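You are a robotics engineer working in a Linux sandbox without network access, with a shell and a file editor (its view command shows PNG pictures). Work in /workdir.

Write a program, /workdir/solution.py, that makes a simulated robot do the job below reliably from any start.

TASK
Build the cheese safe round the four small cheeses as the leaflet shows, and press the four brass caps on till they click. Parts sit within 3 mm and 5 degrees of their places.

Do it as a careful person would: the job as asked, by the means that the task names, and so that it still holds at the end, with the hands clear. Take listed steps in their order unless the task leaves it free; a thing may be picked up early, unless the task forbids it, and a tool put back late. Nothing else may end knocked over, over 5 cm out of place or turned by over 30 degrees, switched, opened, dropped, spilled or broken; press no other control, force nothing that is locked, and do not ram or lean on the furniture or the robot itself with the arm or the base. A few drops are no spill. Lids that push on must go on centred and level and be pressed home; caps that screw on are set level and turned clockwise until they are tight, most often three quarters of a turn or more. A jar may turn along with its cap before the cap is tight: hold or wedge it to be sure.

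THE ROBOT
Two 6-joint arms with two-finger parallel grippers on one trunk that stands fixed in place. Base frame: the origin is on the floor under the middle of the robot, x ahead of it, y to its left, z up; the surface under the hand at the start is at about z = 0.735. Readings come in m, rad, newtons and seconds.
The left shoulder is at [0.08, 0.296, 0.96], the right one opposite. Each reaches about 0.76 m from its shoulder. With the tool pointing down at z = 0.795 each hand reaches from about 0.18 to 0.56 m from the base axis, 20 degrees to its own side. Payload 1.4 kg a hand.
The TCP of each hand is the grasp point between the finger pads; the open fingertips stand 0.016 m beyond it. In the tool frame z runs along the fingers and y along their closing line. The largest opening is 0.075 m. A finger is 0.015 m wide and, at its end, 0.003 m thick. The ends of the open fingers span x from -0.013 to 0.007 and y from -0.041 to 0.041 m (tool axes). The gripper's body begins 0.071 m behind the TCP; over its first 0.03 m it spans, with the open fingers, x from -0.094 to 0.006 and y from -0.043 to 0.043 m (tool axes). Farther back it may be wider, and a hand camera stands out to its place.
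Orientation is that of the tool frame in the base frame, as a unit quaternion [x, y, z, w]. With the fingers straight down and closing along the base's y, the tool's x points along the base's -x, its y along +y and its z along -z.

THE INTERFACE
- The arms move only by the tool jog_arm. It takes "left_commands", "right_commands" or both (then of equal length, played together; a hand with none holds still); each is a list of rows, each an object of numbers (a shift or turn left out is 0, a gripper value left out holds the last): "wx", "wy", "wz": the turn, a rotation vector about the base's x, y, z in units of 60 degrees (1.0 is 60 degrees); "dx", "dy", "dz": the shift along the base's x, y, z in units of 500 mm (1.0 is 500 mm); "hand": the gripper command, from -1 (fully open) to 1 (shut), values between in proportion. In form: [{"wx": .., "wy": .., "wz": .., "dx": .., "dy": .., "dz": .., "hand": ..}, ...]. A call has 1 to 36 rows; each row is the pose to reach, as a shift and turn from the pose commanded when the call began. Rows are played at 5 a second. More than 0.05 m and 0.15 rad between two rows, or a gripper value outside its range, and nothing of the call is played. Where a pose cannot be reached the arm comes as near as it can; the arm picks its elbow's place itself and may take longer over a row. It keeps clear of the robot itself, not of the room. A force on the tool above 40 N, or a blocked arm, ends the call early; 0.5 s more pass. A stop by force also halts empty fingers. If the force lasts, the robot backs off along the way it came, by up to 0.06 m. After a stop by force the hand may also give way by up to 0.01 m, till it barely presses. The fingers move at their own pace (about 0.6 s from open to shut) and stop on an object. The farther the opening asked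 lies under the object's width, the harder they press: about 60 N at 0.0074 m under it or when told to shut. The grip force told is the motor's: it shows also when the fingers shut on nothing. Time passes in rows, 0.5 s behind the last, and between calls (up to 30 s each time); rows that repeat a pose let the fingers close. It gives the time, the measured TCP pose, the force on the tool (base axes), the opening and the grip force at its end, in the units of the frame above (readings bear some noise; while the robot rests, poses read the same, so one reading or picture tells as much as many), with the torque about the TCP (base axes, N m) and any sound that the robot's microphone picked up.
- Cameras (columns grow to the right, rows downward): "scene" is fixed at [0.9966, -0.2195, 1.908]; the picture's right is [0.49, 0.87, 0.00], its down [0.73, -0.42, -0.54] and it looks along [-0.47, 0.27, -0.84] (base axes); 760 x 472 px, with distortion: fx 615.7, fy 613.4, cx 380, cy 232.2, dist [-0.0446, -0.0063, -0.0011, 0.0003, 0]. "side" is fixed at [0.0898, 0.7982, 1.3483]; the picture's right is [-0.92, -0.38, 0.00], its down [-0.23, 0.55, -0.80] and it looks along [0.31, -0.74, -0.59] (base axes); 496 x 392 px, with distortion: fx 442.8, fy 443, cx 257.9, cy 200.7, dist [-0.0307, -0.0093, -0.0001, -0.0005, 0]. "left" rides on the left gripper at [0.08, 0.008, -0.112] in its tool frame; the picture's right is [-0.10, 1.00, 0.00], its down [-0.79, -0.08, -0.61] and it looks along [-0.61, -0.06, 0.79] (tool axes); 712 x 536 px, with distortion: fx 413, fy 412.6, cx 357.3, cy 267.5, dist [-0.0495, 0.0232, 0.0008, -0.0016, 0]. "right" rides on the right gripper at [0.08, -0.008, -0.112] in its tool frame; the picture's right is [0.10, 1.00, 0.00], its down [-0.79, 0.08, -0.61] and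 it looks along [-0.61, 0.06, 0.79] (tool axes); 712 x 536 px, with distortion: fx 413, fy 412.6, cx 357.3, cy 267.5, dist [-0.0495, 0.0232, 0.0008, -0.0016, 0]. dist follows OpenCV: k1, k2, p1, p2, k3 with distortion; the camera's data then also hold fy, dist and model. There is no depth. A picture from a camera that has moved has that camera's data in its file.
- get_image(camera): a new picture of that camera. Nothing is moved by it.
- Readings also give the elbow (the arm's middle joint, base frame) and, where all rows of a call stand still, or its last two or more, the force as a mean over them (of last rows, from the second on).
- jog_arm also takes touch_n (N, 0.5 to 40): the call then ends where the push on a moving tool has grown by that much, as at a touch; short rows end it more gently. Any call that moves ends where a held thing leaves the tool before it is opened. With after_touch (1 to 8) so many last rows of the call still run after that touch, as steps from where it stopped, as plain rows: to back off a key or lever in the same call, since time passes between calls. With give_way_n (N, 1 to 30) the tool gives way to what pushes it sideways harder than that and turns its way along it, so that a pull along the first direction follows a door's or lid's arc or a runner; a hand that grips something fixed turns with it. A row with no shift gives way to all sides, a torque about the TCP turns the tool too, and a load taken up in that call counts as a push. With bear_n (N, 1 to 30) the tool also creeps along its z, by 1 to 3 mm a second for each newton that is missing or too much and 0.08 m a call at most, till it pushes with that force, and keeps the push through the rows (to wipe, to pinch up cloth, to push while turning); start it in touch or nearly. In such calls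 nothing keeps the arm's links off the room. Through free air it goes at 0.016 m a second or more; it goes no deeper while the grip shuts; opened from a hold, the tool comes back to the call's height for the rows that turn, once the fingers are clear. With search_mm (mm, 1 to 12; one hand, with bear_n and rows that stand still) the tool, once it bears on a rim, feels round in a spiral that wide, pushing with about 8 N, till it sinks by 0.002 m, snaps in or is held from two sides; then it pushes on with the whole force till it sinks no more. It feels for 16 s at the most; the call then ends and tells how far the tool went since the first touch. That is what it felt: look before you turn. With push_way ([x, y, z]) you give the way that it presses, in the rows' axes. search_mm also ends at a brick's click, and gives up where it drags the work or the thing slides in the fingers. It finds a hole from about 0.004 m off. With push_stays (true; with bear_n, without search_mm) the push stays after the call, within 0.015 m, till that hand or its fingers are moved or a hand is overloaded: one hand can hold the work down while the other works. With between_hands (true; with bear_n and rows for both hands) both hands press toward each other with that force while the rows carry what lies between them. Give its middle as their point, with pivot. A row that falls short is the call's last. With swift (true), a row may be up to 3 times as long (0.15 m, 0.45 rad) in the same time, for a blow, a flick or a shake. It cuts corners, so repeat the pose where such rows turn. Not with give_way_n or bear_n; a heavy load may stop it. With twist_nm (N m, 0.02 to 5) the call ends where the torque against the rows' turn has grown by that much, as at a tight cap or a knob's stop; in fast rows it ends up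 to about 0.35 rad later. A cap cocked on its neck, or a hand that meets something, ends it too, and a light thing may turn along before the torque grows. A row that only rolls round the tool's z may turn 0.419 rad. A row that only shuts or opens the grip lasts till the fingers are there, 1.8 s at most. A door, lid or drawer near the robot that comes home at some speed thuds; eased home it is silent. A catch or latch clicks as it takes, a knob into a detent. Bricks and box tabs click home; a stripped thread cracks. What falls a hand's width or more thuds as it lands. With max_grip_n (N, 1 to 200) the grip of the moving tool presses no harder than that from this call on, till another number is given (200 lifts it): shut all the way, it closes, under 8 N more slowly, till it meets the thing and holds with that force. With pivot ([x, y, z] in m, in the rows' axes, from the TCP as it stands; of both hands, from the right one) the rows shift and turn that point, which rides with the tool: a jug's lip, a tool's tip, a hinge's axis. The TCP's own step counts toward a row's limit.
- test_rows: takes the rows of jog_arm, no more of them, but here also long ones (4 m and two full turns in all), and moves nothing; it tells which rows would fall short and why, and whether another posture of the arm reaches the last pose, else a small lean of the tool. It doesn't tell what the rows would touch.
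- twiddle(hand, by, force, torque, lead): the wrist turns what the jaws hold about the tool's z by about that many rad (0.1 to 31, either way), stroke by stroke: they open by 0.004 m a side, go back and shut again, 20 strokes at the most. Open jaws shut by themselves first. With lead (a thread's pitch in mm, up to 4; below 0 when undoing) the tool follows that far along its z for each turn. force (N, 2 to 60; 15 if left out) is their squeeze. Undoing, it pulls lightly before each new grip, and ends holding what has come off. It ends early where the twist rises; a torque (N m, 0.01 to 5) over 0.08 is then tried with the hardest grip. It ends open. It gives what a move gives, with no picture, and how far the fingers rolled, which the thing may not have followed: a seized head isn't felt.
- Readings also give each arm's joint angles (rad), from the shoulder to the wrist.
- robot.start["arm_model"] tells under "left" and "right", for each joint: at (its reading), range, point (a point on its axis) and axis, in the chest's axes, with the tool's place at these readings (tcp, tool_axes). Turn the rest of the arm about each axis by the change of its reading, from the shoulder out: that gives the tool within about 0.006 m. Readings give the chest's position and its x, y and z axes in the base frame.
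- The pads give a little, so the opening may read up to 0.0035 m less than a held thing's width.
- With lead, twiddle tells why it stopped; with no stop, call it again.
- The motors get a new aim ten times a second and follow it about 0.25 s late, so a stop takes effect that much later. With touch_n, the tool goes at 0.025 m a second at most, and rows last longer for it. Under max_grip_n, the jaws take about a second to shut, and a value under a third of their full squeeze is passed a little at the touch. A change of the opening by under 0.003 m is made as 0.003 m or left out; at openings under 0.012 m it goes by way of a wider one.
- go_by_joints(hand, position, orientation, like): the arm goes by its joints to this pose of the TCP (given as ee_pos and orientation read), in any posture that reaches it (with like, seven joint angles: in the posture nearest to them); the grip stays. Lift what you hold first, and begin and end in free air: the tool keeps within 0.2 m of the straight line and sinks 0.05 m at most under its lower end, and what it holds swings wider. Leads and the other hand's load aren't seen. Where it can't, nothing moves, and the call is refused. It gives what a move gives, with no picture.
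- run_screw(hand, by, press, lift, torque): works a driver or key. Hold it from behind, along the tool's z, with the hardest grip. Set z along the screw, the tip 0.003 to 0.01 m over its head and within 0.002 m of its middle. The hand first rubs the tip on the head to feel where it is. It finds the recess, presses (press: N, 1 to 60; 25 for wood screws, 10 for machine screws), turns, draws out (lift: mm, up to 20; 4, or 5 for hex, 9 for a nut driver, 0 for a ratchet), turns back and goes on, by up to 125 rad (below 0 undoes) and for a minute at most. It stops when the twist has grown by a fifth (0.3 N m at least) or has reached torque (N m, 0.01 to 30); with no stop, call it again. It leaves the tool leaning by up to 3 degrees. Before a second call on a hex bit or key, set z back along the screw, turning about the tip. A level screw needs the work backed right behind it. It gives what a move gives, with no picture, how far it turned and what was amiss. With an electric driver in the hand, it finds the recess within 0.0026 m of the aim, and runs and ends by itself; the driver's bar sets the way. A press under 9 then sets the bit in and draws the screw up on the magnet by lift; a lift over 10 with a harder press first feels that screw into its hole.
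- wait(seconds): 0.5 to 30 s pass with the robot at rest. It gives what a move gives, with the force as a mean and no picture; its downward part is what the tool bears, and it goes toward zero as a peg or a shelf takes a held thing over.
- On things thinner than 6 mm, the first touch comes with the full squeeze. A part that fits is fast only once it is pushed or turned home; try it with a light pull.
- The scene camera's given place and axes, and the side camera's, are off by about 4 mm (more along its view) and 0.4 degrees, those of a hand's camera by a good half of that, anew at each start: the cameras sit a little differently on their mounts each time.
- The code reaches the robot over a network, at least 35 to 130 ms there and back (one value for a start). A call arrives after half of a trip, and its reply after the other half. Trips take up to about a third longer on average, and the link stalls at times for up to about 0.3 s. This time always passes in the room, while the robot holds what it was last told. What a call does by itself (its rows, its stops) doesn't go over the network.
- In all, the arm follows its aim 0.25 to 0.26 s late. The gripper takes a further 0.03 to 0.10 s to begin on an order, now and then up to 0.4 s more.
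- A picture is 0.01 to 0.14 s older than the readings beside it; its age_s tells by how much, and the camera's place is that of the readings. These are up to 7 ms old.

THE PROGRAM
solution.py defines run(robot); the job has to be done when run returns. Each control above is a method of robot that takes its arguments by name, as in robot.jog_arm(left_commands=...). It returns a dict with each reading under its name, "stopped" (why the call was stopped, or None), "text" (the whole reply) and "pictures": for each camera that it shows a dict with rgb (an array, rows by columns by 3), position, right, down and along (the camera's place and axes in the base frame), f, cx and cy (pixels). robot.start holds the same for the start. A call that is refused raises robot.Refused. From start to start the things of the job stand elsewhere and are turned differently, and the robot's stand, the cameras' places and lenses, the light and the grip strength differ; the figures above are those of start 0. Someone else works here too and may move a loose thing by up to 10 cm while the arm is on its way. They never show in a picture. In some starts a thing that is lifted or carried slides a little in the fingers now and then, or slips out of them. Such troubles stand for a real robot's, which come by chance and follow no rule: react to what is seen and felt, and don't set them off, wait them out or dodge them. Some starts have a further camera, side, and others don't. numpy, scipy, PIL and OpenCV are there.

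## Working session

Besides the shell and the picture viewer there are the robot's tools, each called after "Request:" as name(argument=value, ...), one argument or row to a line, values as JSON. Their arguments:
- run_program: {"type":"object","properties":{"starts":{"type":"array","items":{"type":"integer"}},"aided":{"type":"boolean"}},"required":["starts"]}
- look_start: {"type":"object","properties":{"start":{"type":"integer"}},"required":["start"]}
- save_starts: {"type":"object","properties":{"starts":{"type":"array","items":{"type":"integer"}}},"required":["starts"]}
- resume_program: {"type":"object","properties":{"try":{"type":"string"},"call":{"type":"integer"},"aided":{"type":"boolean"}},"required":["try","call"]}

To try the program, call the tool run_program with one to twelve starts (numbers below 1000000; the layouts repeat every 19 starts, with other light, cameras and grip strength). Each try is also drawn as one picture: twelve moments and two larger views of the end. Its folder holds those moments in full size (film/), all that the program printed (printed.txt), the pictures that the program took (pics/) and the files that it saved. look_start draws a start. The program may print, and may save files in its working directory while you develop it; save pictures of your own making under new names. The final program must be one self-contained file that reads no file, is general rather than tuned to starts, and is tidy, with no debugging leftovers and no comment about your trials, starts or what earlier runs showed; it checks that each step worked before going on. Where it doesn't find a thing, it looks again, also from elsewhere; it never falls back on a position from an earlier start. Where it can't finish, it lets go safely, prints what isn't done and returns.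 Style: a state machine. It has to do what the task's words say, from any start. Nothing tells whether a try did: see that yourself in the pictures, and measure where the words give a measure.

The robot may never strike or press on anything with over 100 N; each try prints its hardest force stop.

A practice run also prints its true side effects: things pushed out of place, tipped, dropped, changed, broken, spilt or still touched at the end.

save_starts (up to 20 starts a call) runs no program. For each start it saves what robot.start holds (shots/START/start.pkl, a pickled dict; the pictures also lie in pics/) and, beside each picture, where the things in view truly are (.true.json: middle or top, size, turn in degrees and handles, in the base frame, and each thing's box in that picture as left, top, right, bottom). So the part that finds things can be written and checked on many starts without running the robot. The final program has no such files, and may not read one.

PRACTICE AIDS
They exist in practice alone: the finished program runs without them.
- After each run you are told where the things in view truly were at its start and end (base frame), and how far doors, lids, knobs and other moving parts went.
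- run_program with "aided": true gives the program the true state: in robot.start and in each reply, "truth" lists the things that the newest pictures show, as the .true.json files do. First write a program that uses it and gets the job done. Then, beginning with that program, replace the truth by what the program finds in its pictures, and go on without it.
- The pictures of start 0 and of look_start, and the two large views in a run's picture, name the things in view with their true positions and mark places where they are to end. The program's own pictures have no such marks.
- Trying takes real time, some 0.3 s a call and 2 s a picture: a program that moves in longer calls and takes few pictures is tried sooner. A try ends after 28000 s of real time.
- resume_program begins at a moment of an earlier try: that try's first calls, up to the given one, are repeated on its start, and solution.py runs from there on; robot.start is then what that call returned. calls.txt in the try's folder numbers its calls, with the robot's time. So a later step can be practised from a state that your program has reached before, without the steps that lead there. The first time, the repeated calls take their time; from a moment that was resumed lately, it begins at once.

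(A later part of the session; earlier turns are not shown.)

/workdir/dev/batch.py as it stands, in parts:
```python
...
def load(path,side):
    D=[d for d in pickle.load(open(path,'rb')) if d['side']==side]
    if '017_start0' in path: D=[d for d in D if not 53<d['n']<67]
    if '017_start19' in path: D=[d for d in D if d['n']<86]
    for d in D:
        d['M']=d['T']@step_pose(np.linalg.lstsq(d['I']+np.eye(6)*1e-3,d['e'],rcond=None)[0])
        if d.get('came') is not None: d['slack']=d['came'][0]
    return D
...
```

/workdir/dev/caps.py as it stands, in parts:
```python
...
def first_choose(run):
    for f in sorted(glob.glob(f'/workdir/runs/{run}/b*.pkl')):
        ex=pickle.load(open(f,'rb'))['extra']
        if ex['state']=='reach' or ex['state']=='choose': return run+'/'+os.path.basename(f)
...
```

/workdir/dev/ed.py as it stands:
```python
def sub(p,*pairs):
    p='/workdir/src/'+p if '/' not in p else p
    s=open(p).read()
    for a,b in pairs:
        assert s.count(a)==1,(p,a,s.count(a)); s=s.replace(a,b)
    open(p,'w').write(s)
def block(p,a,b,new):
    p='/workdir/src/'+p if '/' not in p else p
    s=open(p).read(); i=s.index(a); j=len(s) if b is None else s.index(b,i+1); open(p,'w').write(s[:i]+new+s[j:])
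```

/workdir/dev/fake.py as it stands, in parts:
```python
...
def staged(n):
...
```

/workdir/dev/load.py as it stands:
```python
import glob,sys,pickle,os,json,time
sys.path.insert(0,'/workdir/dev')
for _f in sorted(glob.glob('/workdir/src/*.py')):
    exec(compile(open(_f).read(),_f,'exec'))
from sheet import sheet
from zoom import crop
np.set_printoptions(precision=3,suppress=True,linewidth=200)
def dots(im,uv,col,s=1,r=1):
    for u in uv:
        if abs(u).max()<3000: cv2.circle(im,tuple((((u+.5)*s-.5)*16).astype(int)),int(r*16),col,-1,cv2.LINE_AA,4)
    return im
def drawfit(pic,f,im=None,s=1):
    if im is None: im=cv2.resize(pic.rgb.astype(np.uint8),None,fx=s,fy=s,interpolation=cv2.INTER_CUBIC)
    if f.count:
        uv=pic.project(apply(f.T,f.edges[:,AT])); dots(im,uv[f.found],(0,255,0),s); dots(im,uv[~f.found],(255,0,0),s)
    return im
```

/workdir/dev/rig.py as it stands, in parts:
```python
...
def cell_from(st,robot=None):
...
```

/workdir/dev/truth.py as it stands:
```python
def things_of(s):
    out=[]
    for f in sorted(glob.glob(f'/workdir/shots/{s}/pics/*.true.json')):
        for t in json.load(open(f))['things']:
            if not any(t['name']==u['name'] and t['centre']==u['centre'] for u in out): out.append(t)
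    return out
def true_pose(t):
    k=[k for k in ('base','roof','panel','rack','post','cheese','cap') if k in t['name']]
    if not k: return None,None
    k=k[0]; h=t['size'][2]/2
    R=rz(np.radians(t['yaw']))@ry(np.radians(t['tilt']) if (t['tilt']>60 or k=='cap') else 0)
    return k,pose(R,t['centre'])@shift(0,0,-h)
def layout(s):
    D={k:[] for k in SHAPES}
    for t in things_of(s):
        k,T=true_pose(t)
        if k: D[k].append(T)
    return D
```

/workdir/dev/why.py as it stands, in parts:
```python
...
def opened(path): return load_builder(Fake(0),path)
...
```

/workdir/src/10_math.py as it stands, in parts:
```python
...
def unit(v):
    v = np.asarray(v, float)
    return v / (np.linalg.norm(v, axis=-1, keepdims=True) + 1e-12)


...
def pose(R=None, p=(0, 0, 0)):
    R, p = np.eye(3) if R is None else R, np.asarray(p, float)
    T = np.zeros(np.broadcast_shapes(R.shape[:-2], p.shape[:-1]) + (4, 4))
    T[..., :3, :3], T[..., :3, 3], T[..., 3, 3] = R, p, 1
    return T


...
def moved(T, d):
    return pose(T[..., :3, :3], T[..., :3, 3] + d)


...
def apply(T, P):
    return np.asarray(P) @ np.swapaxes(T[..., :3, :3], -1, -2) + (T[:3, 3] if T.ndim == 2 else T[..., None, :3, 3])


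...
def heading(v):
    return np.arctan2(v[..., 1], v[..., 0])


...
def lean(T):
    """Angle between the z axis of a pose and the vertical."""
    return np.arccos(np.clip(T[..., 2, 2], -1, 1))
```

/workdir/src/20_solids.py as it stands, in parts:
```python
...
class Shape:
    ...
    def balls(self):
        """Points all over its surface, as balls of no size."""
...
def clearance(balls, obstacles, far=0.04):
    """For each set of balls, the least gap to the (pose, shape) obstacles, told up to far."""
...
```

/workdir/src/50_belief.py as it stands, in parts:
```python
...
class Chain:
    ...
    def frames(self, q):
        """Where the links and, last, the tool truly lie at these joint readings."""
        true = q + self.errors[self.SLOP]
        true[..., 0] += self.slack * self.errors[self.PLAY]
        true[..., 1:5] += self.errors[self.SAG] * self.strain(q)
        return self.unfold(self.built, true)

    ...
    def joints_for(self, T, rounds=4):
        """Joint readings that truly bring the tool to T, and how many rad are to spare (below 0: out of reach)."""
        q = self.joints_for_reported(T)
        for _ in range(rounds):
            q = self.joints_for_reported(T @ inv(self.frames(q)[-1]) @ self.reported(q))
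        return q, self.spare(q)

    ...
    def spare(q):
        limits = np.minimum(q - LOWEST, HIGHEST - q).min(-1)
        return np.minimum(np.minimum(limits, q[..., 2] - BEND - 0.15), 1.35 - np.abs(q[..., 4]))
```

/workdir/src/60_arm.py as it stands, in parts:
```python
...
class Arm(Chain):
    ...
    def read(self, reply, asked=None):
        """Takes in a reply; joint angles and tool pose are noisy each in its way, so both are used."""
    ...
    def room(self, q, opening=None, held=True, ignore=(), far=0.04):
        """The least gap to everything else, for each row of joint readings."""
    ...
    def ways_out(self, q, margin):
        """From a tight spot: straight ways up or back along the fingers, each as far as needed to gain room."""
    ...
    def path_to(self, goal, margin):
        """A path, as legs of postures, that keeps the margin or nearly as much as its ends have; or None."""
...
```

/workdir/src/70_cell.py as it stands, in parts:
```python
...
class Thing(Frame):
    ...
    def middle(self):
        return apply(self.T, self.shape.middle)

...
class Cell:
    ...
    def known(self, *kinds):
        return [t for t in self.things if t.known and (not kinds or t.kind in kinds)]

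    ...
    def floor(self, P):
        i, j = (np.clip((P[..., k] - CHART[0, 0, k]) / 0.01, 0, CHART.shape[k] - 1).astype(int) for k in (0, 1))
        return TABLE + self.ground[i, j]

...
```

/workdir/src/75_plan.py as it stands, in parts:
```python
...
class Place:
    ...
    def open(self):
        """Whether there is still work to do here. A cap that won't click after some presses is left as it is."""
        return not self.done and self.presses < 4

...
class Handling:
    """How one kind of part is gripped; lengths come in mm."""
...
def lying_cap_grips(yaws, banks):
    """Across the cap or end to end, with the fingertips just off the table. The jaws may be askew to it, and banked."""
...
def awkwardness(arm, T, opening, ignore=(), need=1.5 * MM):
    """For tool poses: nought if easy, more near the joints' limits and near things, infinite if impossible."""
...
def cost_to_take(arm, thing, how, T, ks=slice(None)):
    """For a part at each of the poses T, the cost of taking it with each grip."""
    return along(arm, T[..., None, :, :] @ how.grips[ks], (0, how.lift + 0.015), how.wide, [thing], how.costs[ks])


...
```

```bash
cd /workdir && export OMP_NUM_THREADS=1; cat > /tmp/n.py <<'E'
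exec(open('/workdir/dev/rig.py').read()); exec(open('/workdir/dev/fake.py').read())
for n in range(19):
    c,F=staged(n); print(n,'base',c.known('base')[0].T[:2,3],'leaf',[t.T[:2,3] for t in c.known('leaflet')],'caps',[t.middle[:2] for t in c.known('cap')])
E
python3 /tmp/n.py; cat dev/why.py; python3 dev/caps.py 026_start27 026_start28
```

```text
0 base [0.44 0.13] leaf [array([0.63, 0.21])] caps [array([ 0.54, -0.16]), array([0.58, 0.18]), array([ 0.49, -0.27]), array([ 0.65, -0.07])]
1 base [0.43 0.04] leaf [array([0.62, 0.09])] caps [array([0.58, 0.04]), array([ 0.66, -0.17]), array([ 0.58, -0.05]), array([ 0.71, -0.18])]
2 base [0.48 0.11] leaf [array([0.69, 0.14])] caps [array([ 0.28, -0.02]), array([ 0.41, -0.08]), array([0.61, 0.12]), array([0.74, 0.49])]
3 base [0.48 0.05] leaf [array([0.71, 0.08])] caps [array([ 0.46, -0.17]), array([ 0.59, -0.25]), array([0.64, 0.04]), array([ 0.36, -0.13])]
4 base [0.46 0.13] leaf [array([0.64, 0.14])] caps [array([ 0.47, -0.16]), array([ 0.45, -0.2 ]), array([ 0.64, -0.22]), array([0.58, 0.1 ])]
5 base [0.5  0.06] leaf [array([0.68, 0.09])] caps [array([ 0.55, -0.28]), array([ 0.63, -0.23]), array([ 0.72, -0.18]), array([ 0.48, -0.09])]
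6 base [0.49 0.07] leaf [array([0.71, 0.03])] caps [array([ 0.63, -0.29]), array([ 0.7 , -0.24]), array([ 0.57, -0.29]), array([ 0.52, -0.29])]
7 base [0.48 0.11] leaf [array([0.69, 0.07])] caps [array([0.64, 0.02]), array([ 0.75, -0.21]), array([ 0.49, -0.06]), array([ 0.56, -0.23])]
8 base [0.5  0.06] leaf [array([0.7 , 0.07])] caps [array([0.64, 0.09]), array([ 0.78, -0.17]), array([ 0.66, -0.02]), array([0.31, 0.51])]
9 base [0.49 0.12] leaf [array([0.68, 0.13])] caps [array([ 0.75, -0.14]), array([ 0.64, -0.21]), array([ 0.48, -0.03]), array([ 0.56, -0.24])]
10 base [0.43 0.04] leaf [array([0.66, 0.05])] caps [array([ 0.6 , -0.11]), array([ 0.64, -0.31]), array([ 0.6 , -0.26]), array([0.37, 0.46])]
11 base [0.48 0.1 ] leaf [array([ 0.7, -0. ])] caps [array([0.64, 0.02]), array([0.63, 0.15]), array([ 0.54, -0.21]), array([ 0.61, -0.21])]
12 base [0.44 0.06] leaf [array([0.63, 0.13])] caps [array([ 0.33, -0.12]), array([0.26, 0.44]), array([ 0.57, -0.04]), array([ 0.6 , -0.24])]
13 base [0.55 0.06] leaf [array([ 0.72, -0.07])] caps [array([ 0.47, -0.09]), array([ 0.66, -0.28]), array([ 0.33, -0.18]), array([ 0.73, -0.33])]
14 base [0.42 0.15] leaf [array([0.64, 0.16])] caps [array([ 0.45, -0.02]), array([0.7 , 0.54]), array([ 0.47, -0.09]), array([0.57, 0.24])]
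15 base [0.52 0.07] leaf [array([ 0.75, -0.06])] caps [array([ 0.54, -0.14]), array([ 0.55, -0.28]), array([ 0.62, -0.3 ]), array([ 0.56, -0.18])]
16 base [ 0.52 -0.07] leaf [array([0.69, 0.01])] caps [array([ 0.59, -0.25]), array([ 0.5 , -0.33]), array([ 0.66, -0.34]), array([ 0.5 , -0.24])]
17 base [0.44 0.07] leaf [array([0.66, 0.03])] caps [array([ 0.61, -0.25]), array([ 0.6 , -0.04]), array([ 0.51, -0.24]), array([ 0.6, -0.1])]
18 base [0.48 0.04] leaf [array([0.7 , 0.05])] caps [array([ 0.32, -0.12]), array([ 0.62, -0.25]), array([ 0.72, -0.23]), array([ 0.64, -0.04])]
import sys
exec(open('/workdir/dev/rig.py').read()); exec(open('/workdir/dev/fake.py').read())
def last(run):
    f=sorted(glob.glob(f'/workdir/runs/{run}/b*.pkl'))[-1]; return run+'/'+os.path.basename(f)
def opened(path): return load_builder(Fake(0),path)
if __name__=='__main__':
  for run in sys.argv[1:]:
    b,st=opened(run if 'pkl' in run else last(run)); cell=b.cell
    print('==',run,'base',cell.known('base')[0].T[:3,3],round(heading(cell.known('base')[0].T[:3,0])/DEG))
    for t in cell.known('cap'):
        if t.home: print('home'); continue
        out=[]
        for rough in (False,True):
            how=handling('cap',t.T,rough)
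            out.append([round(cost_to_take(a,t,how,t.T).min(),1) for a in cell.arms.values()])
        print('cap',t.middle,'axis',t.T[:3,2],'sure',t.sure,'handy',t.handy,out)
    for p in b.steps[-1]:
        if p.thing: continue
        print('place',p.seats()[0][:3,3],[[round(cost_to_put(a,None,HANDLING[h],p,slice(None))[0].min(),1) for a in cell.arms.values()] for h in ('cap','lying cap')])
== 026_start27 [0.49 0.05]
  cap [ 0.66 -0.02] axis 45 handy 1 direct [inf inf inf inf] take [inf, 2.1] 0s
  cap [0.63 0.08] axis 147 handy 1 direct [inf inf inf inf] take [4.8, inf] 0s
  cap [ 0.44 -0.07] axis -101 handy 1 direct [inf 2.6 2.2 6.5] take [3.2, 1.1] 1s
  cap [ 0.76 -0.18] axis -168 handy 1 direct [inf inf inf inf] take [inf, 5.1] 0s
== 026_start28 [0.48 0.12]
  cap [ 0.64 -0.21] axis -129 handy 1 direct [inf 6.2 2.4 inf] take [inf, 0.9] 0s
  cap [ 0.48 -0.02] axis 10 handy 1 direct [inf 2.8 inf 2.9] take [0.7, 0.7] 1s
  cap [ 0.75 -0.13] axis 140 handy 1 direct [inf inf inf inf] take [inf, 4.5] 0s
  cap [ 0.55 -0.25] axis -94 handy 1 direct [inf 1.7 1.7 1.7] take [inf, 0.2] 1s
```

```bash
cd /workdir && cat src/50_belief.py src/45_seek.py src/00_head.py
```

```text
# ---------------------------------------------------------------- where things are, and how surely

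class Belief:
    """One Kalman filter over the arms' errors, the cameras' errors and the poses of all things."""

    def __init__(self):
        self.cov, self.nodes = np.zeros((0, 0)), []

    def add(self, node, cov):
        node.block = slice(len(self.cov), len(self.cov) + len(cov))
        self.cov = np.pad(self.cov, (0, len(cov)))
        self.cov[node.block, node.block] = cov
        self.nodes.append(node)

    def relative(self, origin, node):
        """A node's pose in the axes of another (None for the room's), and how that varies with the state."""
        T, J = node.locate()
        if origin is None:
            return T, J
        A, K = origin.locate()
        T = inv(A) @ T
        return T, J - adjoint(inv(T)) @ K

    def doubt(self, origin, node):
        J = self.relative(origin, node)[1]
        return J @ self.cov @ J.T

    def learn(self, origin, node, information, evidence):
        """Takes in a measurement of a node's pose, given as a change from what relative() tells."""
        T, J = self.relative(origin, node)
        shared = self.cov @ J.T
        prior = J @ shared
        mix = np.linalg.inv(np.eye(6) + information @ prior)
        wanted = T @ step_pose(prior @ mix @ evidence)
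        self.correct(shared @ mix @ evidence)
        rest = pose_step(inv(self.relative(origin, node)[0]) @ wanted)
        self.correct(shared @ mix @ information @ rest)
        self.cov -= shared @ mix @ information @ shared.T
        self.cov = (self.cov + self.cov.T) / 2

    def correct(self, change):
        for node in self.nodes:
            node.correct(change[node.block])

    def rewrite(self, block, J, noise):
        """Replaces some states by J times the old state, plus noise."""
        rows = J @ self.cov
        own = rows @ J.T + noise
        self.cov[block], self.cov[:, block] = rows, rows.T
        self.cov[block, block] = own


class Frame:
    """A pose that rides on a parent, or stands in the room."""

    def __init__(self, belief, T, cov, parent=None):
        self.belief, self.local, self.parent = belief, T, parent
        belief.add(self, cov)

    @property
    def T(self):
        return self.local if self.parent is None else self.parent.T @ self.local

    def locate(self):
        T, J = (np.eye(4), np.zeros((6, len(self.belief.cov)))) if self.parent is None else self.parent.locate()
        J = adjoint(inv(self.local)) @ J
        J[:, self.block] += np.eye(6)
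        return T @ self.local, J

    def correct(self, change):
        self.local = self.local @ step_pose(change)

    def loosen(self, cov):
        self.belief.cov[self.block, self.block] += cov

    def reset(self, T, cov, parent=None):
        self.local, self.parent = T, parent
        self.belief.rewrite(self.block, np.zeros((6, len(self.belief.cov))), cov)

    def hand_to(self, parent):
        """From now on it rides on another parent."""
        self.local, J = self.belief.relative(parent, self)
        self.parent = parent
        self.belief.rewrite(self.block, J, 0)


# ---------------------------------------------------------------- an arm's chain
# Joints: swing, shoulder, elbow, wrist pitch, wrist yaw and roll, all zero with the arm straight up.

UPPER_ARM, FOREARM, WRIST, BEND = 0.264, 0.25225, 0.074, 0.2402
WRIST_TO_TCP = shift(0.044, 0, 0.16635)
JOINT_AXES = (2, 1, 1, 1, 0, 2)
LOWEST = np.array([-2.5, -1.5359, 0.0349, -1.5359, -1.5359, -2.0595])
HIGHEST = np.array([2.5, 2.0595, 3.0543, 1.5359, 1.5359, 2.0595])
WEIGHTS = ((1, 0.13, 1.2), (2, 0.12, 1.0), (3, 0.04, 0.45), (4, 0.03, 0.4), (5, 0.08, 0.6))   # link, reach, kg


class Chain:
    """An arm's links: as its motors report them, and as they truly lie, which is learnt from pictures."""

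    LINKS, SAG, PLAY, SLOP = slice(0, 36), slice(36, 40), 40, slice(41, 47)
    SLOP_SIZE = np.array([0.1, 0.07, 0.08, 0.12, 0.1, 0.1]) * DEG

    def __init__(self, belief, side, q):
        self.belief, self.q, self.slack = belief, q, 0.0
        self.root = np.array([0.06, 0.3 if side == "left" else -0.3, 0.96])
        self.drawn = [shift(*self.root), shift(0.02, 0, 0), pose(ry(-BEND), (0, 0, UPPER_ARM)),
                      pose(ry(BEND), (0, 0, FOREARM)), shift(0, 0, WRIST), np.eye(4)]
        self.errors = np.zeros(47)
        self.errors[self.SAG], self.errors[self.PLAY] = np.array([0.03, 0.03, 0.4, 0.4]) * DEG, 0.15 * DEG
        links = np.repeat([(7 * MM, 0.7 * DEG)] + [(0.7 * MM, 0.08 * DEG)] * 5, 3, 1)
        links[np.arange(6), 3 + np.array(JOINT_AXES)] = np.array([1.5, 1.5, 1.5, 2.5, 2.5, 3]) * DEG
        belief.add(self, np.diag(np.r_[links.ravel(), np.array([0.06, 0.08, 0.25, 0.3, 0.05]) * DEG, self.SLOP_SIZE] ** 2))
        self.correct(0)

    def correct(self, change):
        self.errors += change
        self.built = [D @ step_pose(e) for D, e in zip(self.drawn, self.errors[self.LINKS].reshape(6, 6))]

    @staticmethod
    def unfold(links, q):
        frames = [np.eye(4)]
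        for j, link in enumerate(links):
            frames.append(frames[-1] @ link @ pose(turn_about(JOINT_AXES[j], q[..., j])))
        return frames[1:] + [frames[-1] @ WRIST_TO_TCP]

    def reported(self, q):
        """The tool's pose as the robot reads and takes it."""
        return self.unfold(self.drawn, q)[-1]

    def strain(self, q):
        """The torques that the arm's weight puts on shoulder, elbow and wrist."""
        F = self.unfold(self.drawn, q)
        moments = [(k, kg * 9.81, F[k][..., :3, 3] + reach * F[k][..., :3, 2]) for k, reach, kg in WEIGHTS]
        return np.stack([sum(w * (np.cross(UP, p - F[j][..., :3, 3]) * F[j][..., :3, JOINT_AXES[j]]).sum(-1)
                             for k, w, p in moments if k >= j) for j in range(1, 5)], -1)

    def frames(self, q):
        """Where the links and, last, the tool truly lie at these joint readings."""
        true = q + self.errors[self.SLOP]
        true[..., 0] += self.slack * self.errors[self.PLAY]
        true[..., 1:5] += self.errors[self.SAG] * self.strain(q)
        return self.unfold(self.built, true)

    @property
    def T(self):
        return self.frames(self.q)[-1]

    def locate(self):
        F = self.frames(self.q)
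        back, own = inv(F[-1]), np.zeros((6, len(self.errors)))
        for j in range(6):
            own[:, 6 * j:6 * j + 6] = adjoint(back @ (F[j - 1] if j else np.eye(4)) @ self.built[j])
        joints = own[:, np.arange(6) * 6 + 3 + JOINT_AXES]
        own[:, self.SAG], own[:, self.PLAY], own[:, self.SLOP] = joints[:, 1:5] * self.strain(self.q), joints[:, 0] * self.slack, joints
        J = np.zeros((6, len(self.belief.cov)))
        J[:, self.block] = own
        return F[-1], J

    def advance(self, q, asked=None):
        """The joints now read q, after being asked along some postures. What was learnt about their slop fades.
        The swing joint has play: the arm trails its motor, from -1 to 1 times that play."""
        asked = q[None] if asked is None else asked
        way = np.maximum(np.abs(asked - self.q).max(0) - 0.3 * DEG, np.abs(q - self.q))
        keep = np.exp(-(way + 0.3 * way.max()) / (np.array([1, 12, 12, 12, 12, 5]) * DEG))
        block = slice(self.block.start + self.SLOP.start, self.block.stop)
        J = np.zeros((6, len(self.belief.cov)))
        J[:, block] = np.diag(keep)
        self.belief.rewrite(block, J, np.diag(self.SLOP_SIZE ** 2 * (1 - keep ** 2)))
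        self.errors[self.SLOP] *= keep
        friction, swing = min(abs(asked[-1, 0] - q[0]), 0.4 * DEG), self.q[0]
        for aim, lag in [(a, friction + 0.02 * DEG) for a in asked[:, 0]] + [(q[0], 0.08 * DEG)]:
            step = np.clip(swing, aim - lag, aim + lag) - swing
            swing, self.slack = swing + step, np.clip(self.slack - step / max(self.errors[self.PLAY], 0.05 * DEG), -1, 1)
        self.q = q

    def joints_for_reported(self, T):
        """Joint readings for reported tool poses; out of reach, those of the stretched arm."""
        W = (T @ inv(WRIST_TO_TCP))[..., :3, 3] - self.root
        swing = heading(W)
        M = rz(-swing) @ T[..., :3, :3]
        yaw, pitch = -np.arcsin(np.clip(M[..., 1, 2], -1, 1)), np.arctan2(M[..., 0, 2], M[..., 2, 2]) % (2 * np.pi)
        N = rx(-yaw) @ ry(-pitch) @ M
        out, up = np.hypot(W[..., 0], W[..., 1]) - 0.02 - WRIST * np.sin(pitch), W[..., 2] - WRIST * np.cos(pitch)
        fold = np.arccos(np.clip((out ** 2 + up ** 2 - UPPER_ARM ** 2 - FOREARM ** 2) / (2 * UPPER_ARM * FOREARM), -1, 1))
        shoulder = np.arctan2(out, up) - np.arctan2(FOREARM * np.sin(fold), UPPER_ARM + FOREARM * np.cos(fold))
        return np.stack([swing, shoulder, fold + BEND, pitch - shoulder - fold - BEND, yaw, heading(N[..., 0])], -1)

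    def joints_for(self, T, rounds=4):
        """Joint readings that truly bring the tool to T, and how many rad are to spare (below 0: out of reach)."""
        q = self.joints_for_reported(T)
        for _ in range(rounds):
            q = self.joints_for_reported(T @ inv(self.frames(q)[-1]) @ self.reported(q))
        return q, self.spare(q)

    @staticmethod
    def spare(q):
        limits = np.minimum(q - LOWEST, HIGHEST - q).min(-1)
        return np.minimum(np.minimum(limits, q[..., 2] - BEND - 0.15), 1.35 - np.abs(q[..., 4]))


# ---------------------------------------------------------------- seeking a thing anywhere on the table

PALE, MINT, GOLD, WALNUT, STRIPED = range(5)
TABLE_TOP = np.array([(0.205, -0.56), (0.88, 0.56)])


def spots(xs, ys, zs):
    return np.array(list(itertools.product(*map(np.atleast_1d, (xs, ys, zs)))), float)


def fence(half_x, half_y, z):
    """Spots round a rectangle."""
    share = np.array([-0.7, 0, 0.7])
    return np.vstack([spots((-half_x, half_x), share * half_y, z), spots(share * half_x, (-half_y, half_y), z)])


def hoop(radius, z):
    return circle(radius, z, ANY, count=8)[:, AT] / MM


class Clue:
    """One way for a thing to lie on the table, and the colours that it shows then.
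    Marks are (spots in mm, tint, weight): with a negative weight the tint should end before those spots."""

    def __init__(self, shape, step, yaws, marks, rest=np.eye(4), loose=(0.7, 0.2), least=0.3, worth=0.0):
        self.shape, self.step, self.rest, self.loose = shape, step * MM, rest, loose
        self.least, self.worth = least, worth       # the score that a seed needs, and the merit that a find needs
        self.yaws = np.array(yaws) * DEG
        self.marks = [(P * MM, tint, weight) for P, tint, weight in marks]

    def doubt(self, T, sideways, yaw):
        """The covariance of a pose that lies this way, give or take mm and degrees on the table."""
        A = adjoint(inv(T) @ pose(None, apply(T, self.shape.middle)))
        return A @ spread(np.array([sideways, sideways, self.loose[0]]), np.array([self.loose[1], self.loose[1], yaw])) @ A.T

    def seeds(self, picture, eye, unexplained, area):
        """The likeliest poses, each with its score."""
        xs, ys = (np.arange(a, b, self.step) for a, b in area.T)
        grid = spots(xs, ys, TABLE)
        seen = apply(inv(eye), grid).astype(np.float32)
        shown = picture.shows(seen, -30)
        if not shown.any():
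            return []
        grid, seen = grid[shown], seen[shown]
        scores = np.zeros((len(self.yaws), len(grid)))
        for P, tint, weight in self.marks:
            image = np.where(unexplained, picture.tints[tint], np.float32(0.3))
            image[[0, -1]] = image[:, [0, -1]] = 0.3
            for score, yaw in zip(scores, self.yaws):
                uv = picture.project((P @ rz(yaw).T @ eye[:3, :3]).astype(np.float32)[:, None] + seen)
                score += weight * np.hstack([pick(image, part) for part in np.array_split(uv, 1 + len(grid) // 30000, 1)]).mean(0)
        best, found = scores.max(0), []
        while len(found) < 8 and best.max() > self.least:
            k = best.argmax()
            found.append((best[k], pose(rz(self.yaws[scores[:, k].argmax()]), grid[k]) @ self.rest))
            best[np.linalg.norm(grid - grid[k], axis=1) < 3.5 * self.step] = 0
        return found


def all_clues():
    card = np.vstack([spots(149 * t, (-180, -60, 60, 180), 5 + 257 * t) for t in (0.1, 0.5, 0.9)])
    beside_card = np.vstack([spots(149 * t, (-240, 240), 5 + 257 * t) for t in (0.1, 0.5, 0.9)])
    pins, rails, square = (-78, -26, 26, 78), (-75, -25, 25, 75), range(0, 90, 10)
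    return {
        "leaflet": [Clue(SHAPES["leaflet"], 14, range(-36, 37, 6), [
            (card, PALE, 0.6), (spots((15, 170), (-190, 0, 190), 3), PALE, 0.4), (beside_card, PALE, -0.3),
            (fence(118, 235, 0) + (95, 0, 0), PALE, -0.5)], least=0.25, worth=1.0)],
        "base": [Clue(SHAPES["base"], 9, square, [(fence(76, 76, 28), PALE, 0.6), (spots((-40, 0, 40), (-40, 0, 40), 21), PALE, 0.4),
                                                  (fence(112, 112, 14), PALE, -0.8)])],
        "roof": [Clue(SHAPES["roof"], 9, square, [(fence(74, 74, PLATE), MINT, 0.6), (fence(38, 38, 23), MINT, 0.4),
                                                  (fence(102, 102, 5), MINT, -0.8)])],
        "holder": [Clue(row_shape("holder"), 6, range(-30, 31, 6), [
            (spots(rails, (-52, -20, 20, 52), 109), MINT, 0.6), (spots(rails, (-53, 53), (50, 85)), MINT, 0.4),
            (spots(rails, (-75, 75), 112), MINT, -0.35), (spots((-97, 97), (-40, 0, 40), 112), MINT, -0.35)], least=0.2)],
        "stand": [Clue(row_shape("stand"), 6, range(48, 133, 7), [
            (spots(pins, 0, (136, 142, 148)), GOLD, 0.5), (spots(pins, 0, (50, 80, 110)), GOLD, 0.2), (fence(99, 21, 14), WALNUT, 0.5),
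            (spots((-104, -52, 0, 52, 104), 0, 146), GOLD, -0.3), (fence(122, 44, 4), WALNUT, -0.4)], least=0.15)],
        "rack": [Clue(SHAPES["rack"], 7, square, [(spots((-42, -20, 20, 42), (-42, -20, 20, 42), 9), STRIPED, 1),
                                                  (fence(72, 72, 5), STRIPED, -1)], least=0.2)],
        "cheese": [Clue(SHAPES["cheese"], 5, [0], [(hoop(11, 24), PALE, 1), (hoop(36, 17), PALE, -0.8)], shift(0, 0, 0.005), (4, 10), 0.45)],
        "cap": [Clue(SHAPES["cap"], 3, [0], [(hoop(5.5, 9), GOLD, 1), (hoop(22, 9), GOLD, -1)], rest, (1, 2), 0.45)
                for rest in (pose(ry(np.pi / 2), (-0.011, 0, 0.009)), np.eye(4))]}


CLUES = all_clues()
"""Build the little cheese safe: rack, cheeses, posts, panels, roof and caps, in the leaflet's order."""
import collections
import contextlib
import functools
import itertools

import cv2
import numpy as np
from scipy.spatial import ConvexHull
from scipy.spatial.transform import Rotation

MM = 0.001
DEG = np.pi / 180
UP = np.array([0.0, 0.0, 1.0])
SIDES = ("left", "right")
TABLE = 0.735
```

```bash
cd /workdir && export OMP_NUM_THREADS=1; cat > /tmp/e.py <<'E'
exec(open('/workdir/dev/ed.py').read())
block('src/60_arm.py','    def ways_out(self, q, margin):','    def path_to(self, goal, margin):','''    def ways_out(self, q, margin):
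        """From a tight spot: ways up, back along the fingers or by the shoulder alone, each as far as needed to gain room."""
        T, gap, steps = self.frames(q)[-1], self.room(q[None])[0], np.arange(1, 15)[:, None] * 0.012
        if gap >= margin:
            return [[q]]
        lines = [self.joints_for(pose(T[:3, :3], T[:3, 3] + steps * way), 2)[0] for way in (UP, unit(UP - T[:3, 2]), -T[:3, 2])]
        ways = [(gap, [q])]
        for line in lines + [q - 1.8 * steps * np.eye(6)[1]]:
            gaps = self.room(line)
            good = np.cumprod((self.spare(line) > min(0.02, self.spare(q) - 0.001)) & (gaps > gap - 0.003)) > 0
            if good.any():
                last = np.argmax(np.minimum(gaps[good], margin + 0.004))
                ways.append((gaps[last], [q, *line[:last + 1]]))
        enough = min(max(gap for gap, _ in ways) - 0.004, 0.01)
        return [way for gap, way in ways if gap > enough]

''')
E
cat dev/ed.py; python3 /tmp/e.py; sed -n '/def ways_out/,/def path_to/p' src/60_arm.py | tail -5; cat > /tmp/n.py <<'E'
exec(open('/workdir/dev/rig.py').read()); exec(open('/workdir/dev/fake.py').read())
st=pickle.load(open('/tmp/noway17.pkl','rb')); cell=cell_from(st); arm=cell.arms[st['extra']['side']]; goal=st['extra']['goal']
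print(arm.spare(goal))
T=arm.frames(goal)[-1]
for d in (UP,-T[:3,2]):
    q,s=arm.joints_for(pose(T[:3, :3], T[:3, 3] + np.arange(1,8)[:,None]*.012 * d), 2); print(s, arm.room(q)*1000)
for m in (.022,.014):
    W=arm.ways_out(goal,m); print([(len(w),float(arm.room(w[-1][None])[0])) for w in W])
    for k in range(2):
        t0=time.time(); r=arm.path_to(goal,m); print(m,bool(r),time.time()-t0)
E
python3 /tmp/n.py
```

```text
def sub(p,*pairs):
    p='/workdir/src/'+p if '/' not in p else p
    s=open(p).read()
    for a,b in pairs:
        assert s.count(a)==1,(p,a,s.count(a)); s=s.replace(a,b)
    open(p,'w').write(s)
def block(p,a,b,new):
    p='/workdir/src/'+p if '/' not in p else p
    s=open(p).read(); i=s.index(a); j=len(s) if b is None else s.index(b,i+1); open(p,'w').write(s[:i]+new+s[j:])
                ways.append((gaps[last], [q, *line[:last + 1]]))
        enough = min(max(gap for gap, _ in ways) - 0.004, 0.01)
        return [way for gap, way in ways if gap > enough]

    def path_to(self, goal, margin):
0.15400797147553372
[ 0.13  0.1   0.05 -0.02 -0.15 -0.15 -0.15] [ 0.87  0.81  0.81 10.64 13.94 11.4   9.84]
[0.26 0.33 0.39 0.45 0.49 0.53 0.54] [-1.6  -1.64  0.81  3.26  5.71  8.15 10.6 ]
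[(1, 0.006210954993717658)]
0.022 False 1.9602642059326172
0.022 False 2.0363733768463135
[(1, 0.006210954993717658)]
0.014 False 2.0788590908050537
0.014 False 2.095569372177124
```

```bash
cd /workdir && export OMP_NUM_THREADS=1; sed -n '/^def clearance/,/^def [a-z]*(/p' src/20_solids.py; cat > /tmp/n.py <<'E'
exec(open('/workdir/dev/rig.py').read()); exec(open('/workdir/dev/fake.py').read())
st=pickle.load(open('/tmp/noway17.pkl','rb')); cell=cell_from(st); arm=cell.arms[st['extra']['side']]; goal=st['extra']['goal']
T=arm.frames(goal)[-1]
for d in (UP,-T[:3,2]):
    q,s=arm.joints_for(pose(T[:3, :3], T[:3, 3] + np.arange(0,8)[:,None]*.012 * d), 2)
    B=arm.balls(arm.frames(q),arm.opening)
    for t in cell.known():
        g=clearance(B,[(t.T,t.shape)],.04)
        if g.min()<.015:
            k=g.argmin(); gg=clearance(B[k][:,None],[(t.T,t.shape)],.04)
            print(t.kind,g*1000, apply(inv(arm.frames(q[k])[-1]),B[k][gg.argmin(),:3])*1000,B[k][gg.argmin(),3])
    print('floor',(B[...,2]-B[...,3]-cell.floor(B)).min(1)*1000)
E
python3 /tmp/n.py
```

```text
def clearance(balls, obstacles, far=0.04):
    """For each set of balls, the least gap to the (pose, shape) obstacles, told up to far."""
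    P, radius = balls[..., :3], balls[..., 3]
    low, high = (P - radius[..., None]).min(1), (P + radius[..., None]).max(1)
    least = np.full(len(balls), far)
    for T, shape in obstacles:
        middle, half = apply(T, shape.middle), np.abs(T[:3, :3]) @ (shape.high - shape.low) / 2 + far
        near = np.all((low < middle + half) & (high > middle - half), 1)
        if near.any():
            gap = shape.gap(apply(inv(T), P[near]), far + radius[near]) - radius[near]
            least[near] = np.minimum(least[near], gap.min(1))
    return least


def hidden(blockers, P, margin=1.5 * MM):
roof [ 6.21  0.87  0.81  0.81 10.64 13.94 11.4   9.84] [ -4.  36. -80.] 0.013000000000000001
post [ 7.67  7.67  7.67  9.64 19.73 27.61 32.74 39.12] [ -4.  36. -80.] 0.013000000000000001
floor [ 51.94  63.94  75.94  87.94  99.94 111.79 123.32 134.7 ]
roof [ 6.21 -1.6  -1.64  0.81  3.26  5.71  8.15 10.6 ] [ -4.  36. -80.] 0.013000000000000001
panel [23.33 18.41 13.38 12.74 17.03 18.62 22.37 25.81] [ -4.  36. -80.] 0.013000000000000001
post [ 7.67  2.84  3.36  5.81  8.26 12.34 15.29 19.17] [ -4.  36. -80.] 0.013000000000000001
floor [51.94 58.67 65.4  72.13 78.87 85.6  92.33 99.06]
```

```bash
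cd /workdir && export OMP_NUM_THREADS=1; cat > /tmp/e.py <<'E'
exec(open('/workdir/dev/ed.py').read())
block('src/60_arm.py','    def ways_out(self, q, margin):','    def path_to(self, goal, margin):','''    def ways_out(self, q, margin):
        """From a tight spot: straight ways up, back along the fingers or aside, each as far as needed to gain room."""
        T, gap = self.frames(q)[-1], self.room(q[None])[0]
        ways, aside = [(gap, [q])], [unit((np.cos(a), np.sin(a), 0.4)) for a in np.arange(8) * np.pi / 4]
        for direction in [UP, unit(UP - T[:3, 2]), -T[:3, 2]] + aside if gap < margin else ():
            line, spare = self.joints_for(pose(T[:3, :3], T[:3, 3] + np.arange(1, 15)[:, None] * 0.012 * direction), 2)
            gaps = self.room(line)
            good = np.cumprod((spare > 0.02) & (gaps > gap - 0.003)) > 0
            if good.any():
                last = np.argmax(np.minimum(gaps[good], margin + 0.004))
                ways.append((gaps[last], [q, *line[:last + 1]]))
            if len(ways) > 3 and max(gap for gap, _ in ways) > 0.012:
                break
        enough = min(max(gap for gap, _ in ways) - 0.004, 0.01)
        return [way for gap, way in ways if gap > enough]

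''')
sub('src/75_plan.py',('(0, how.lift + 0.015), how.wide','(0, how.lift + 0.015, how.lift * 0.7), how.wide'))
E
python3 /tmp/e.py; cat > /tmp/n.py <<'E'
exec(open('/workdir/dev/rig.py').read()); exec(open('/workdir/dev/fake.py').read())
st=pickle.load(open('/tmp/noway17.pkl','rb')); cell=cell_from(st); arm=cell.arms[st['extra']['side']]; goal=st['extra']['goal']
for m in (.022,.014):
    W=arm.ways_out(goal,m); print([(len(w),float(arm.room(w[-1][None])[0])) for w in W])
    for k in range(2):
        t0=time.time(); r=arm.path_to(goal,m); print(m,bool(r),time.time()-t0)
E
python3 /tmp/n.py;  (timeout 500 python3 dev/t.py 17 > /tmp/t17.txt 2>&1 & timeout 500 python3 dev/t.py 9 > /tmp/t8.txt 2>&1; wait); tail -n 14 /tmp/t17.txt /tmp/t8.txt | cut -c1-170
```

```text
[(5, 0.025529157199227114)]
0.022 True 1.110093355178833
0.022 True 0.8233489990234375
[(5, 0.025529157199227114)]
0.014 True 1.0533392429351807
0.014 True 0.9945745468139648
==> /tmp/t17.txt <==
[354] move panel left 0.5 [0.32 0.29 0.74] [0.37 0.07 0.76] Place tilt 20 20 [  0.   0. 107.] 0.0
[390] move panel left 0.3 [0.37 0.28 0.74] [0.44 0.14 0.76] Place tilt 20 20 [  0.   0. 107.] 0.0
[426] move roof right 0.5 [ 0.33 -0.29  0.73] [0.44 0.07 0.87] Place tilt 30 30 [ 0.  0. 41.] 0.0
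[457] move cap left 4.0 [ 0.62 -0.04  0.74] [0.51 0.14 0.89] Place tilt 56 35 [-10.07   1.07  16.37] 0.005
[501] HEARD snap
[504] move cap right 1.6 [ 0.5  -0.22  0.74] [ 0.37 -0.    0.89] Place tilt 15 75 [-8.69  0.   11.33] 0.005
[545] HEARD snap
[548] move cap right 2.3 [ 0.62 -0.25  0.74] [0.37 0.14 0.89] Place tilt 40 50 [-8.29 -0.   14.79] 0.005
[592] HEARD snap
[595] move cap right 2.4 [ 0.61 -0.11  0.74] [ 0.51 -0.    0.89] Place tilt 40 50 [-8.29 -0.   14.79] 0.005
[642] HEARD snap
[645] == end
The cheese safe is built.
68.40032005310059 3988 [646]

==> /tmp/t8.txt <==
[301] move panel left 0.8 [0.45 0.32 0.74] [0.42 0.12 0.76] Place tilt 30 30 [  0.   0. 107.] 0.0
[342] move panel left 0.7 [0.5  0.32 0.74] [0.49 0.05 0.76] Place tilt 30 30 [  0.   0. 107.] 0.0
[383] move panel left 0.3 [0.4  0.32 0.74] [0.49 0.19 0.76] Place tilt 20 20 [  0.   0. 107.] 0.0
[416] move roof left 0.5 [ 0.41 -0.17  0.73] [0.49 0.12 0.87] Place tilt 30 30 [ 0.  0. 41.] 0.0
[449] move cap left 1.8 [ 0.49 -0.02  0.74] [0.56 0.19 0.89] Place tilt 30 60 [-7.94  0.   13.5 ] 0.005
[495] HEARD snap
[498] move cap right 1.7 [ 0.56 -0.25  0.74] [0.42 0.05 0.89] Place tilt 10 80 [-8.86  0.   10.56] 0.005
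[539] HEARD snap
[542] move cap right 4.2 [ 0.65 -0.2   0.74] [ 0.37 -0.17  0.74] Station tilt 35 35 [-8.67 -5.16 12.  ] 0.001
[558] move cap right 1.6 [ 0.37 -0.17  0.74] [0.42 0.19 0.89] Place tilt 10 80 [-8.86  0.   10.56] 0.005
[605] HEARD snap
[647] == end
Not done: 1 x cap
112.48270750045776 4039 [649]
```

```bash
cd /workdir && export OMP_NUM_THREADS=1; cat > /tmp/n.py <<'E'
__name__='x'
import sys; sys.argv=sys.argv[:1]
exec(open('/workdir/dev/caps.py').read())
fam={'now':HANDLING['far cap'],
 'fine':Handling(18,60,9,35,lying_cap_grips([a+b for a in range(0,360,90) for b in range(-30,31,10)],range(-42,43,7))),
 'fine7':Handling(18,60,6,35,lying_cap_grips([a+b for a in range(0,360,90) for b in range(-30,31,10)],range(-42,43,7)))}
for run in ('026_start27','026_start28','026_start26','026_start32','026_start24'):
    b,st=opened(first_choose(run)); cell=b.cell; print(run,'leaflet',[(t.T[:2,3],heading(t.T[:3,0])/DEG) for t in cell.known('leaflet')])
    t=max(cell.known('cap'),key=lambda t:t.middle[0]); print(t.middle,heading(t.T[:3,2])/DEG)
    arm=cell.right
    for k,how in fam.items():
        t0=time.time(); c=cost_to_take(arm,t,how,t.T); i=c.argmin(); G=t.T@how.grips[i]; q,s=arm.joints_for(G)
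        print('  ',k,len(c),np.isfinite(c).sum(),'best %.1f own %.1f'%(c[i],how.costs[i]),'tilt %.0f bank %.0f'%(lean(G@pose(DOWN))/DEG,np.arcsin(G[2,1])/DEG),'spare %.2f room %.1f'%(s,arm.room(q[None],how.wide,False,[t,cell.left])[0]*1e3),q,'%.1fs'%(time.time()-t0))
E
python3 /tmp/n.py
```

```text
026_start27 leaflet [(array([0.7 , 0.07]), np.float64(0.09844872372954933))]
[ 0.76 -0.18  0.74] -167.84829433426626
   now 1056 0 best inf own 5.4 tilt 52 bank -36 spare -0.35 room -10.9 [ 0.14  1.41  0.86 -0.02 -0.27 -2.41] 0.0s
   fine 4312 1 best 6.9 own 6.0 tilt 58 bank 35 spare 0.21 room 2.5 [ 0.13  1.48  0.61  0.03 -0.02  0.84] 0.1s
   fine7 4312 1 best 6.9 own 6.0 tilt 58 bank 35 spare 0.21 room 2.5 [ 0.13  1.48  0.61  0.03 -0.02  0.84] 0.1s
026_start28 leaflet [(array([0.67, 0.13]), np.float64(-0.11632555319400383))]
[ 0.75 -0.13  0.74] 139.96680250151658
   now 1056 2 best 5.5 own 4.6 tilt 55 bank 36 spare 0.19 room 4.4 [0.26 1.47 0.58 0.17 0.36 1.11] 0.0s
   fine 4312 22 best 5.3 own 4.1 tilt 55 bank 28 spare 0.19 room 1.7 [0.23 1.47 0.58 0.13 0.18 0.78] 0.1s
   fine7 4312 22 best 5.3 own 4.1 tilt 55 bank 28 spare 0.19 room 1.7 [0.23 1.47 0.58 0.13 0.18 0.78] 0.1s
026_start26 leaflet [(array([0.69, 0.22]), np.float64(1.805251658035314))]
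[ 0.75 -0.22  0.75] -1.3821102390940088
   now 1056 43 best 0.8 own 0.7 tilt 48 bank -0 spare 0.42 room 7.1 [0.14 1.31 0.81 0.09 0.11 0.1 ] 0.0s
   fine 4312 184 best 0.8 own 0.7 tilt 48 bank -0 spare 0.42 room 7.1 [0.14 1.31 0.81 0.09 0.11 0.1 ] 0.1s
   fine7 4312 184 best 0.8 own 0.7 tilt 48 bank -0 spare 0.42 room 7.1 [0.14 1.31 0.81 0.09 0.11 0.1 ] 0.1s
026_start32 leaflet [(array([ 0.72, -0.07]), np.float64(4.932129291936305))]
[ 0.73 -0.33  0.74] 86.3344956999529
   now 1056 56 best 1.8 own 1.6 tilt 45 bank 0 spare 0.37 room 5.1 [-0.04  1.32  0.76  0.22  0.   -0.01] 0.0s
   fine 4312 271 best 1.8 own 1.6 tilt 45 bank 0 spare 0.37 room 5.1 [-0.04  1.32  0.76  0.22  0.   -0.01] 0.1s
   fine7 4312 274 best 1.8 own 1.6 tilt 45 bank 0 spare 0.37 room 5.1 [-0.04  1.32  0.76  0.22  0.   -0.01] 0.1s
026_start24 leaflet [(array([0.68, 0.08]), np.float64(-3.405528393878806))]
[ 0.73 -0.19  0.74] -163.9301496484841
   now 1056 19 best 1.2 own 0.7 tilt 49 bank 0 spare 0.32 room 3.8 [ 0.13  1.38  0.71  0.17 -0.12 -0.01] 0.0s
   fine 4312 66 best 1.2 own 0.7 tilt 49 bank 0 spare 0.32 room 3.8 [ 0.13  1.38  0.71  0.17 -0.12 -0.01] 0.1s
   fine7 4312 70 best 1.1 own 0.7 tilt 49 bank 0 spare 0.32 room 3.8 [ 0.13  1.38  0.71  0.17 -0.12 -0.01] 0.1s
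```

```bash
cd /workdir && export OMP_NUM_THREADS=1; cat > /tmp/n.py <<'E'
__name__='x'
import sys; sys.argv=sys.argv[:1]
exec(open('/workdir/dev/caps.py').read())
how=Handling(18,60,9,35,lying_cap_grips([a+b for a in range(0,360,90) for b in range(-30,31,10)],range(-42,43,7)))
for run in ('026_start27','026_start28'):
    b,st=opened(first_choose(run)); cell=b.cell
    t=max(cell.known('cap'),key=lambda t:t.middle[0]); arm=cell.right
    G=t.T@how.grips
    C=np.array([awkwardness(arm,moved(G,UP*h),how.wide,[t]) for h in (0,.012,.024,.036,.05)]).T
    print(np.isfinite(C).sum(0))
    for i in np.argsort(C[:,0]+how.costs)[:10]:
        q,s=arm.joints_for(G[i]); B=arm.balls(arm.frames(q[None]),how.wide); L=cell.known('leaflet')[0]
        print(C[i],'own %.1f'%how.costs[i],'tilt %.0f bank %.0f head %.0f'%(lean(G[i]@pose(DOWN))/DEG,np.arcsin(G[i][2,1])/DEG,heading(G[i][:3,2])/DEG),'spare %.2f'%s,'leaf %.0f floor %.0f'%(clearance(B,[(L.T,L.shape)])[0]*1e3,(B[...,2]-B[...,3]-TABLE).min()*1e3))
im=cv2.imread('shots/8/pics/'+sorted(f for f in os.listdir('shots/8/pics') if 'scene.png' in f)[0]); im2=cv2.imread('shots/9/pics/'+sorted(f for f in os.listdir('shots/9/pics') if 'scene.png' in f)[0])
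cv2.imwrite('v/a.png',np.hstack([cv2.resize(i[150:420,150:550],None,fx=2,fy=2,interpolation=cv2.INTER_CUBIC) for i in (im,im2)]))
E
python3 /tmp/n.py
```

```text
[ 1 10 22 52 94]
[1.95 0.58 0.51 0.41 0.39] own 6.0 tilt 58 bank 35 head 8 spare 0.21 leaf 9 floor 2
[inf inf inf inf inf] own 2.1 tilt 20 bank -0 head 122 spare -0.15 leaf 40 floor -8
[inf inf inf inf inf] own 2.2 tilt 25 bank -0 head 122 spare -0.15 leaf 40 floor -8
[inf inf inf inf inf] own 2.2 tilt 30 bank -0 head 122 spare -0.15 leaf 40 floor -7
[inf inf inf inf inf] own 2.3 tilt 35 bank -0 head 122 spare -0.15 leaf 40 floor -5
[inf inf inf inf inf] own 2.4 tilt 40 bank -0 head 122 spare -0.20 leaf 40 floor -3
[inf inf inf inf inf] own 2.6 tilt 45 bank -0 head 122 spare -0.27 leaf 40 floor 0
[inf inf inf inf inf] own 2.7 tilt 50 bank -0 head 122 spare -0.34 leaf 40 floor 4
[inf inf inf inf inf] own 2.8 tilt 55 bank -0 head 122 spare -0.41 leaf 40 floor 3
[inf inf inf inf inf] own 2.1 tilt 20 bank -0 head -57 spare -0.15 leaf 40 floor 1
[ 22  44  61  88 103]
[1.36 0.85 0.48 0.35 0.29] own 4.8 tilt 55 bank 35 head 0 spare 0.22 leaf 25 floor 0
[2.11 1.47 1.09 0.96 0.98] own 4.3 tilt 55 bank 35 head -10 spare 0.14 leaf 16 floor 0
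[2.42 0.92 0.67 0.54 0.48] own 4.1 tilt 55 bank 28 head 2 spare 0.19 leaf 22 floor 0
[2.16 0.46 0.41 0.31 0.27] own 4.5 tilt 58 bank 35 head -14 spare 0.24 leaf 10 floor 0
[1.06 0.4  0.15 0.04 0.  ] own 5.9 tilt 55 bank 42 head -1 spare 0.33 leaf 29 floor 0
[0.97 0.72 0.24 0.12 0.01] own 6.0 tilt 58 bank 42 head -6 spare 0.40 leaf 23 floor 0
[3.43 3.05 2.92 1.56 1.52] own 3.6 tilt 55 bank 28 head -8 spare 0.09 leaf 12 floor 1
[1.73 0.77 0.56 0.54 0.57] own 5.3 tilt 55 bank 35 head 10 spare 0.17 leaf 35 floor 0
[1.51 0.59 0.42 0.38 0.41] own 5.8 tilt 53 bank 42 head 4 spare 0.20 leaf 35 floor 0
[1.06 0.2  0.06 0.03 0.03] own 6.4 tilt 55 bank 42 head 9 spare 0.29 leaf 39 floor 0
```

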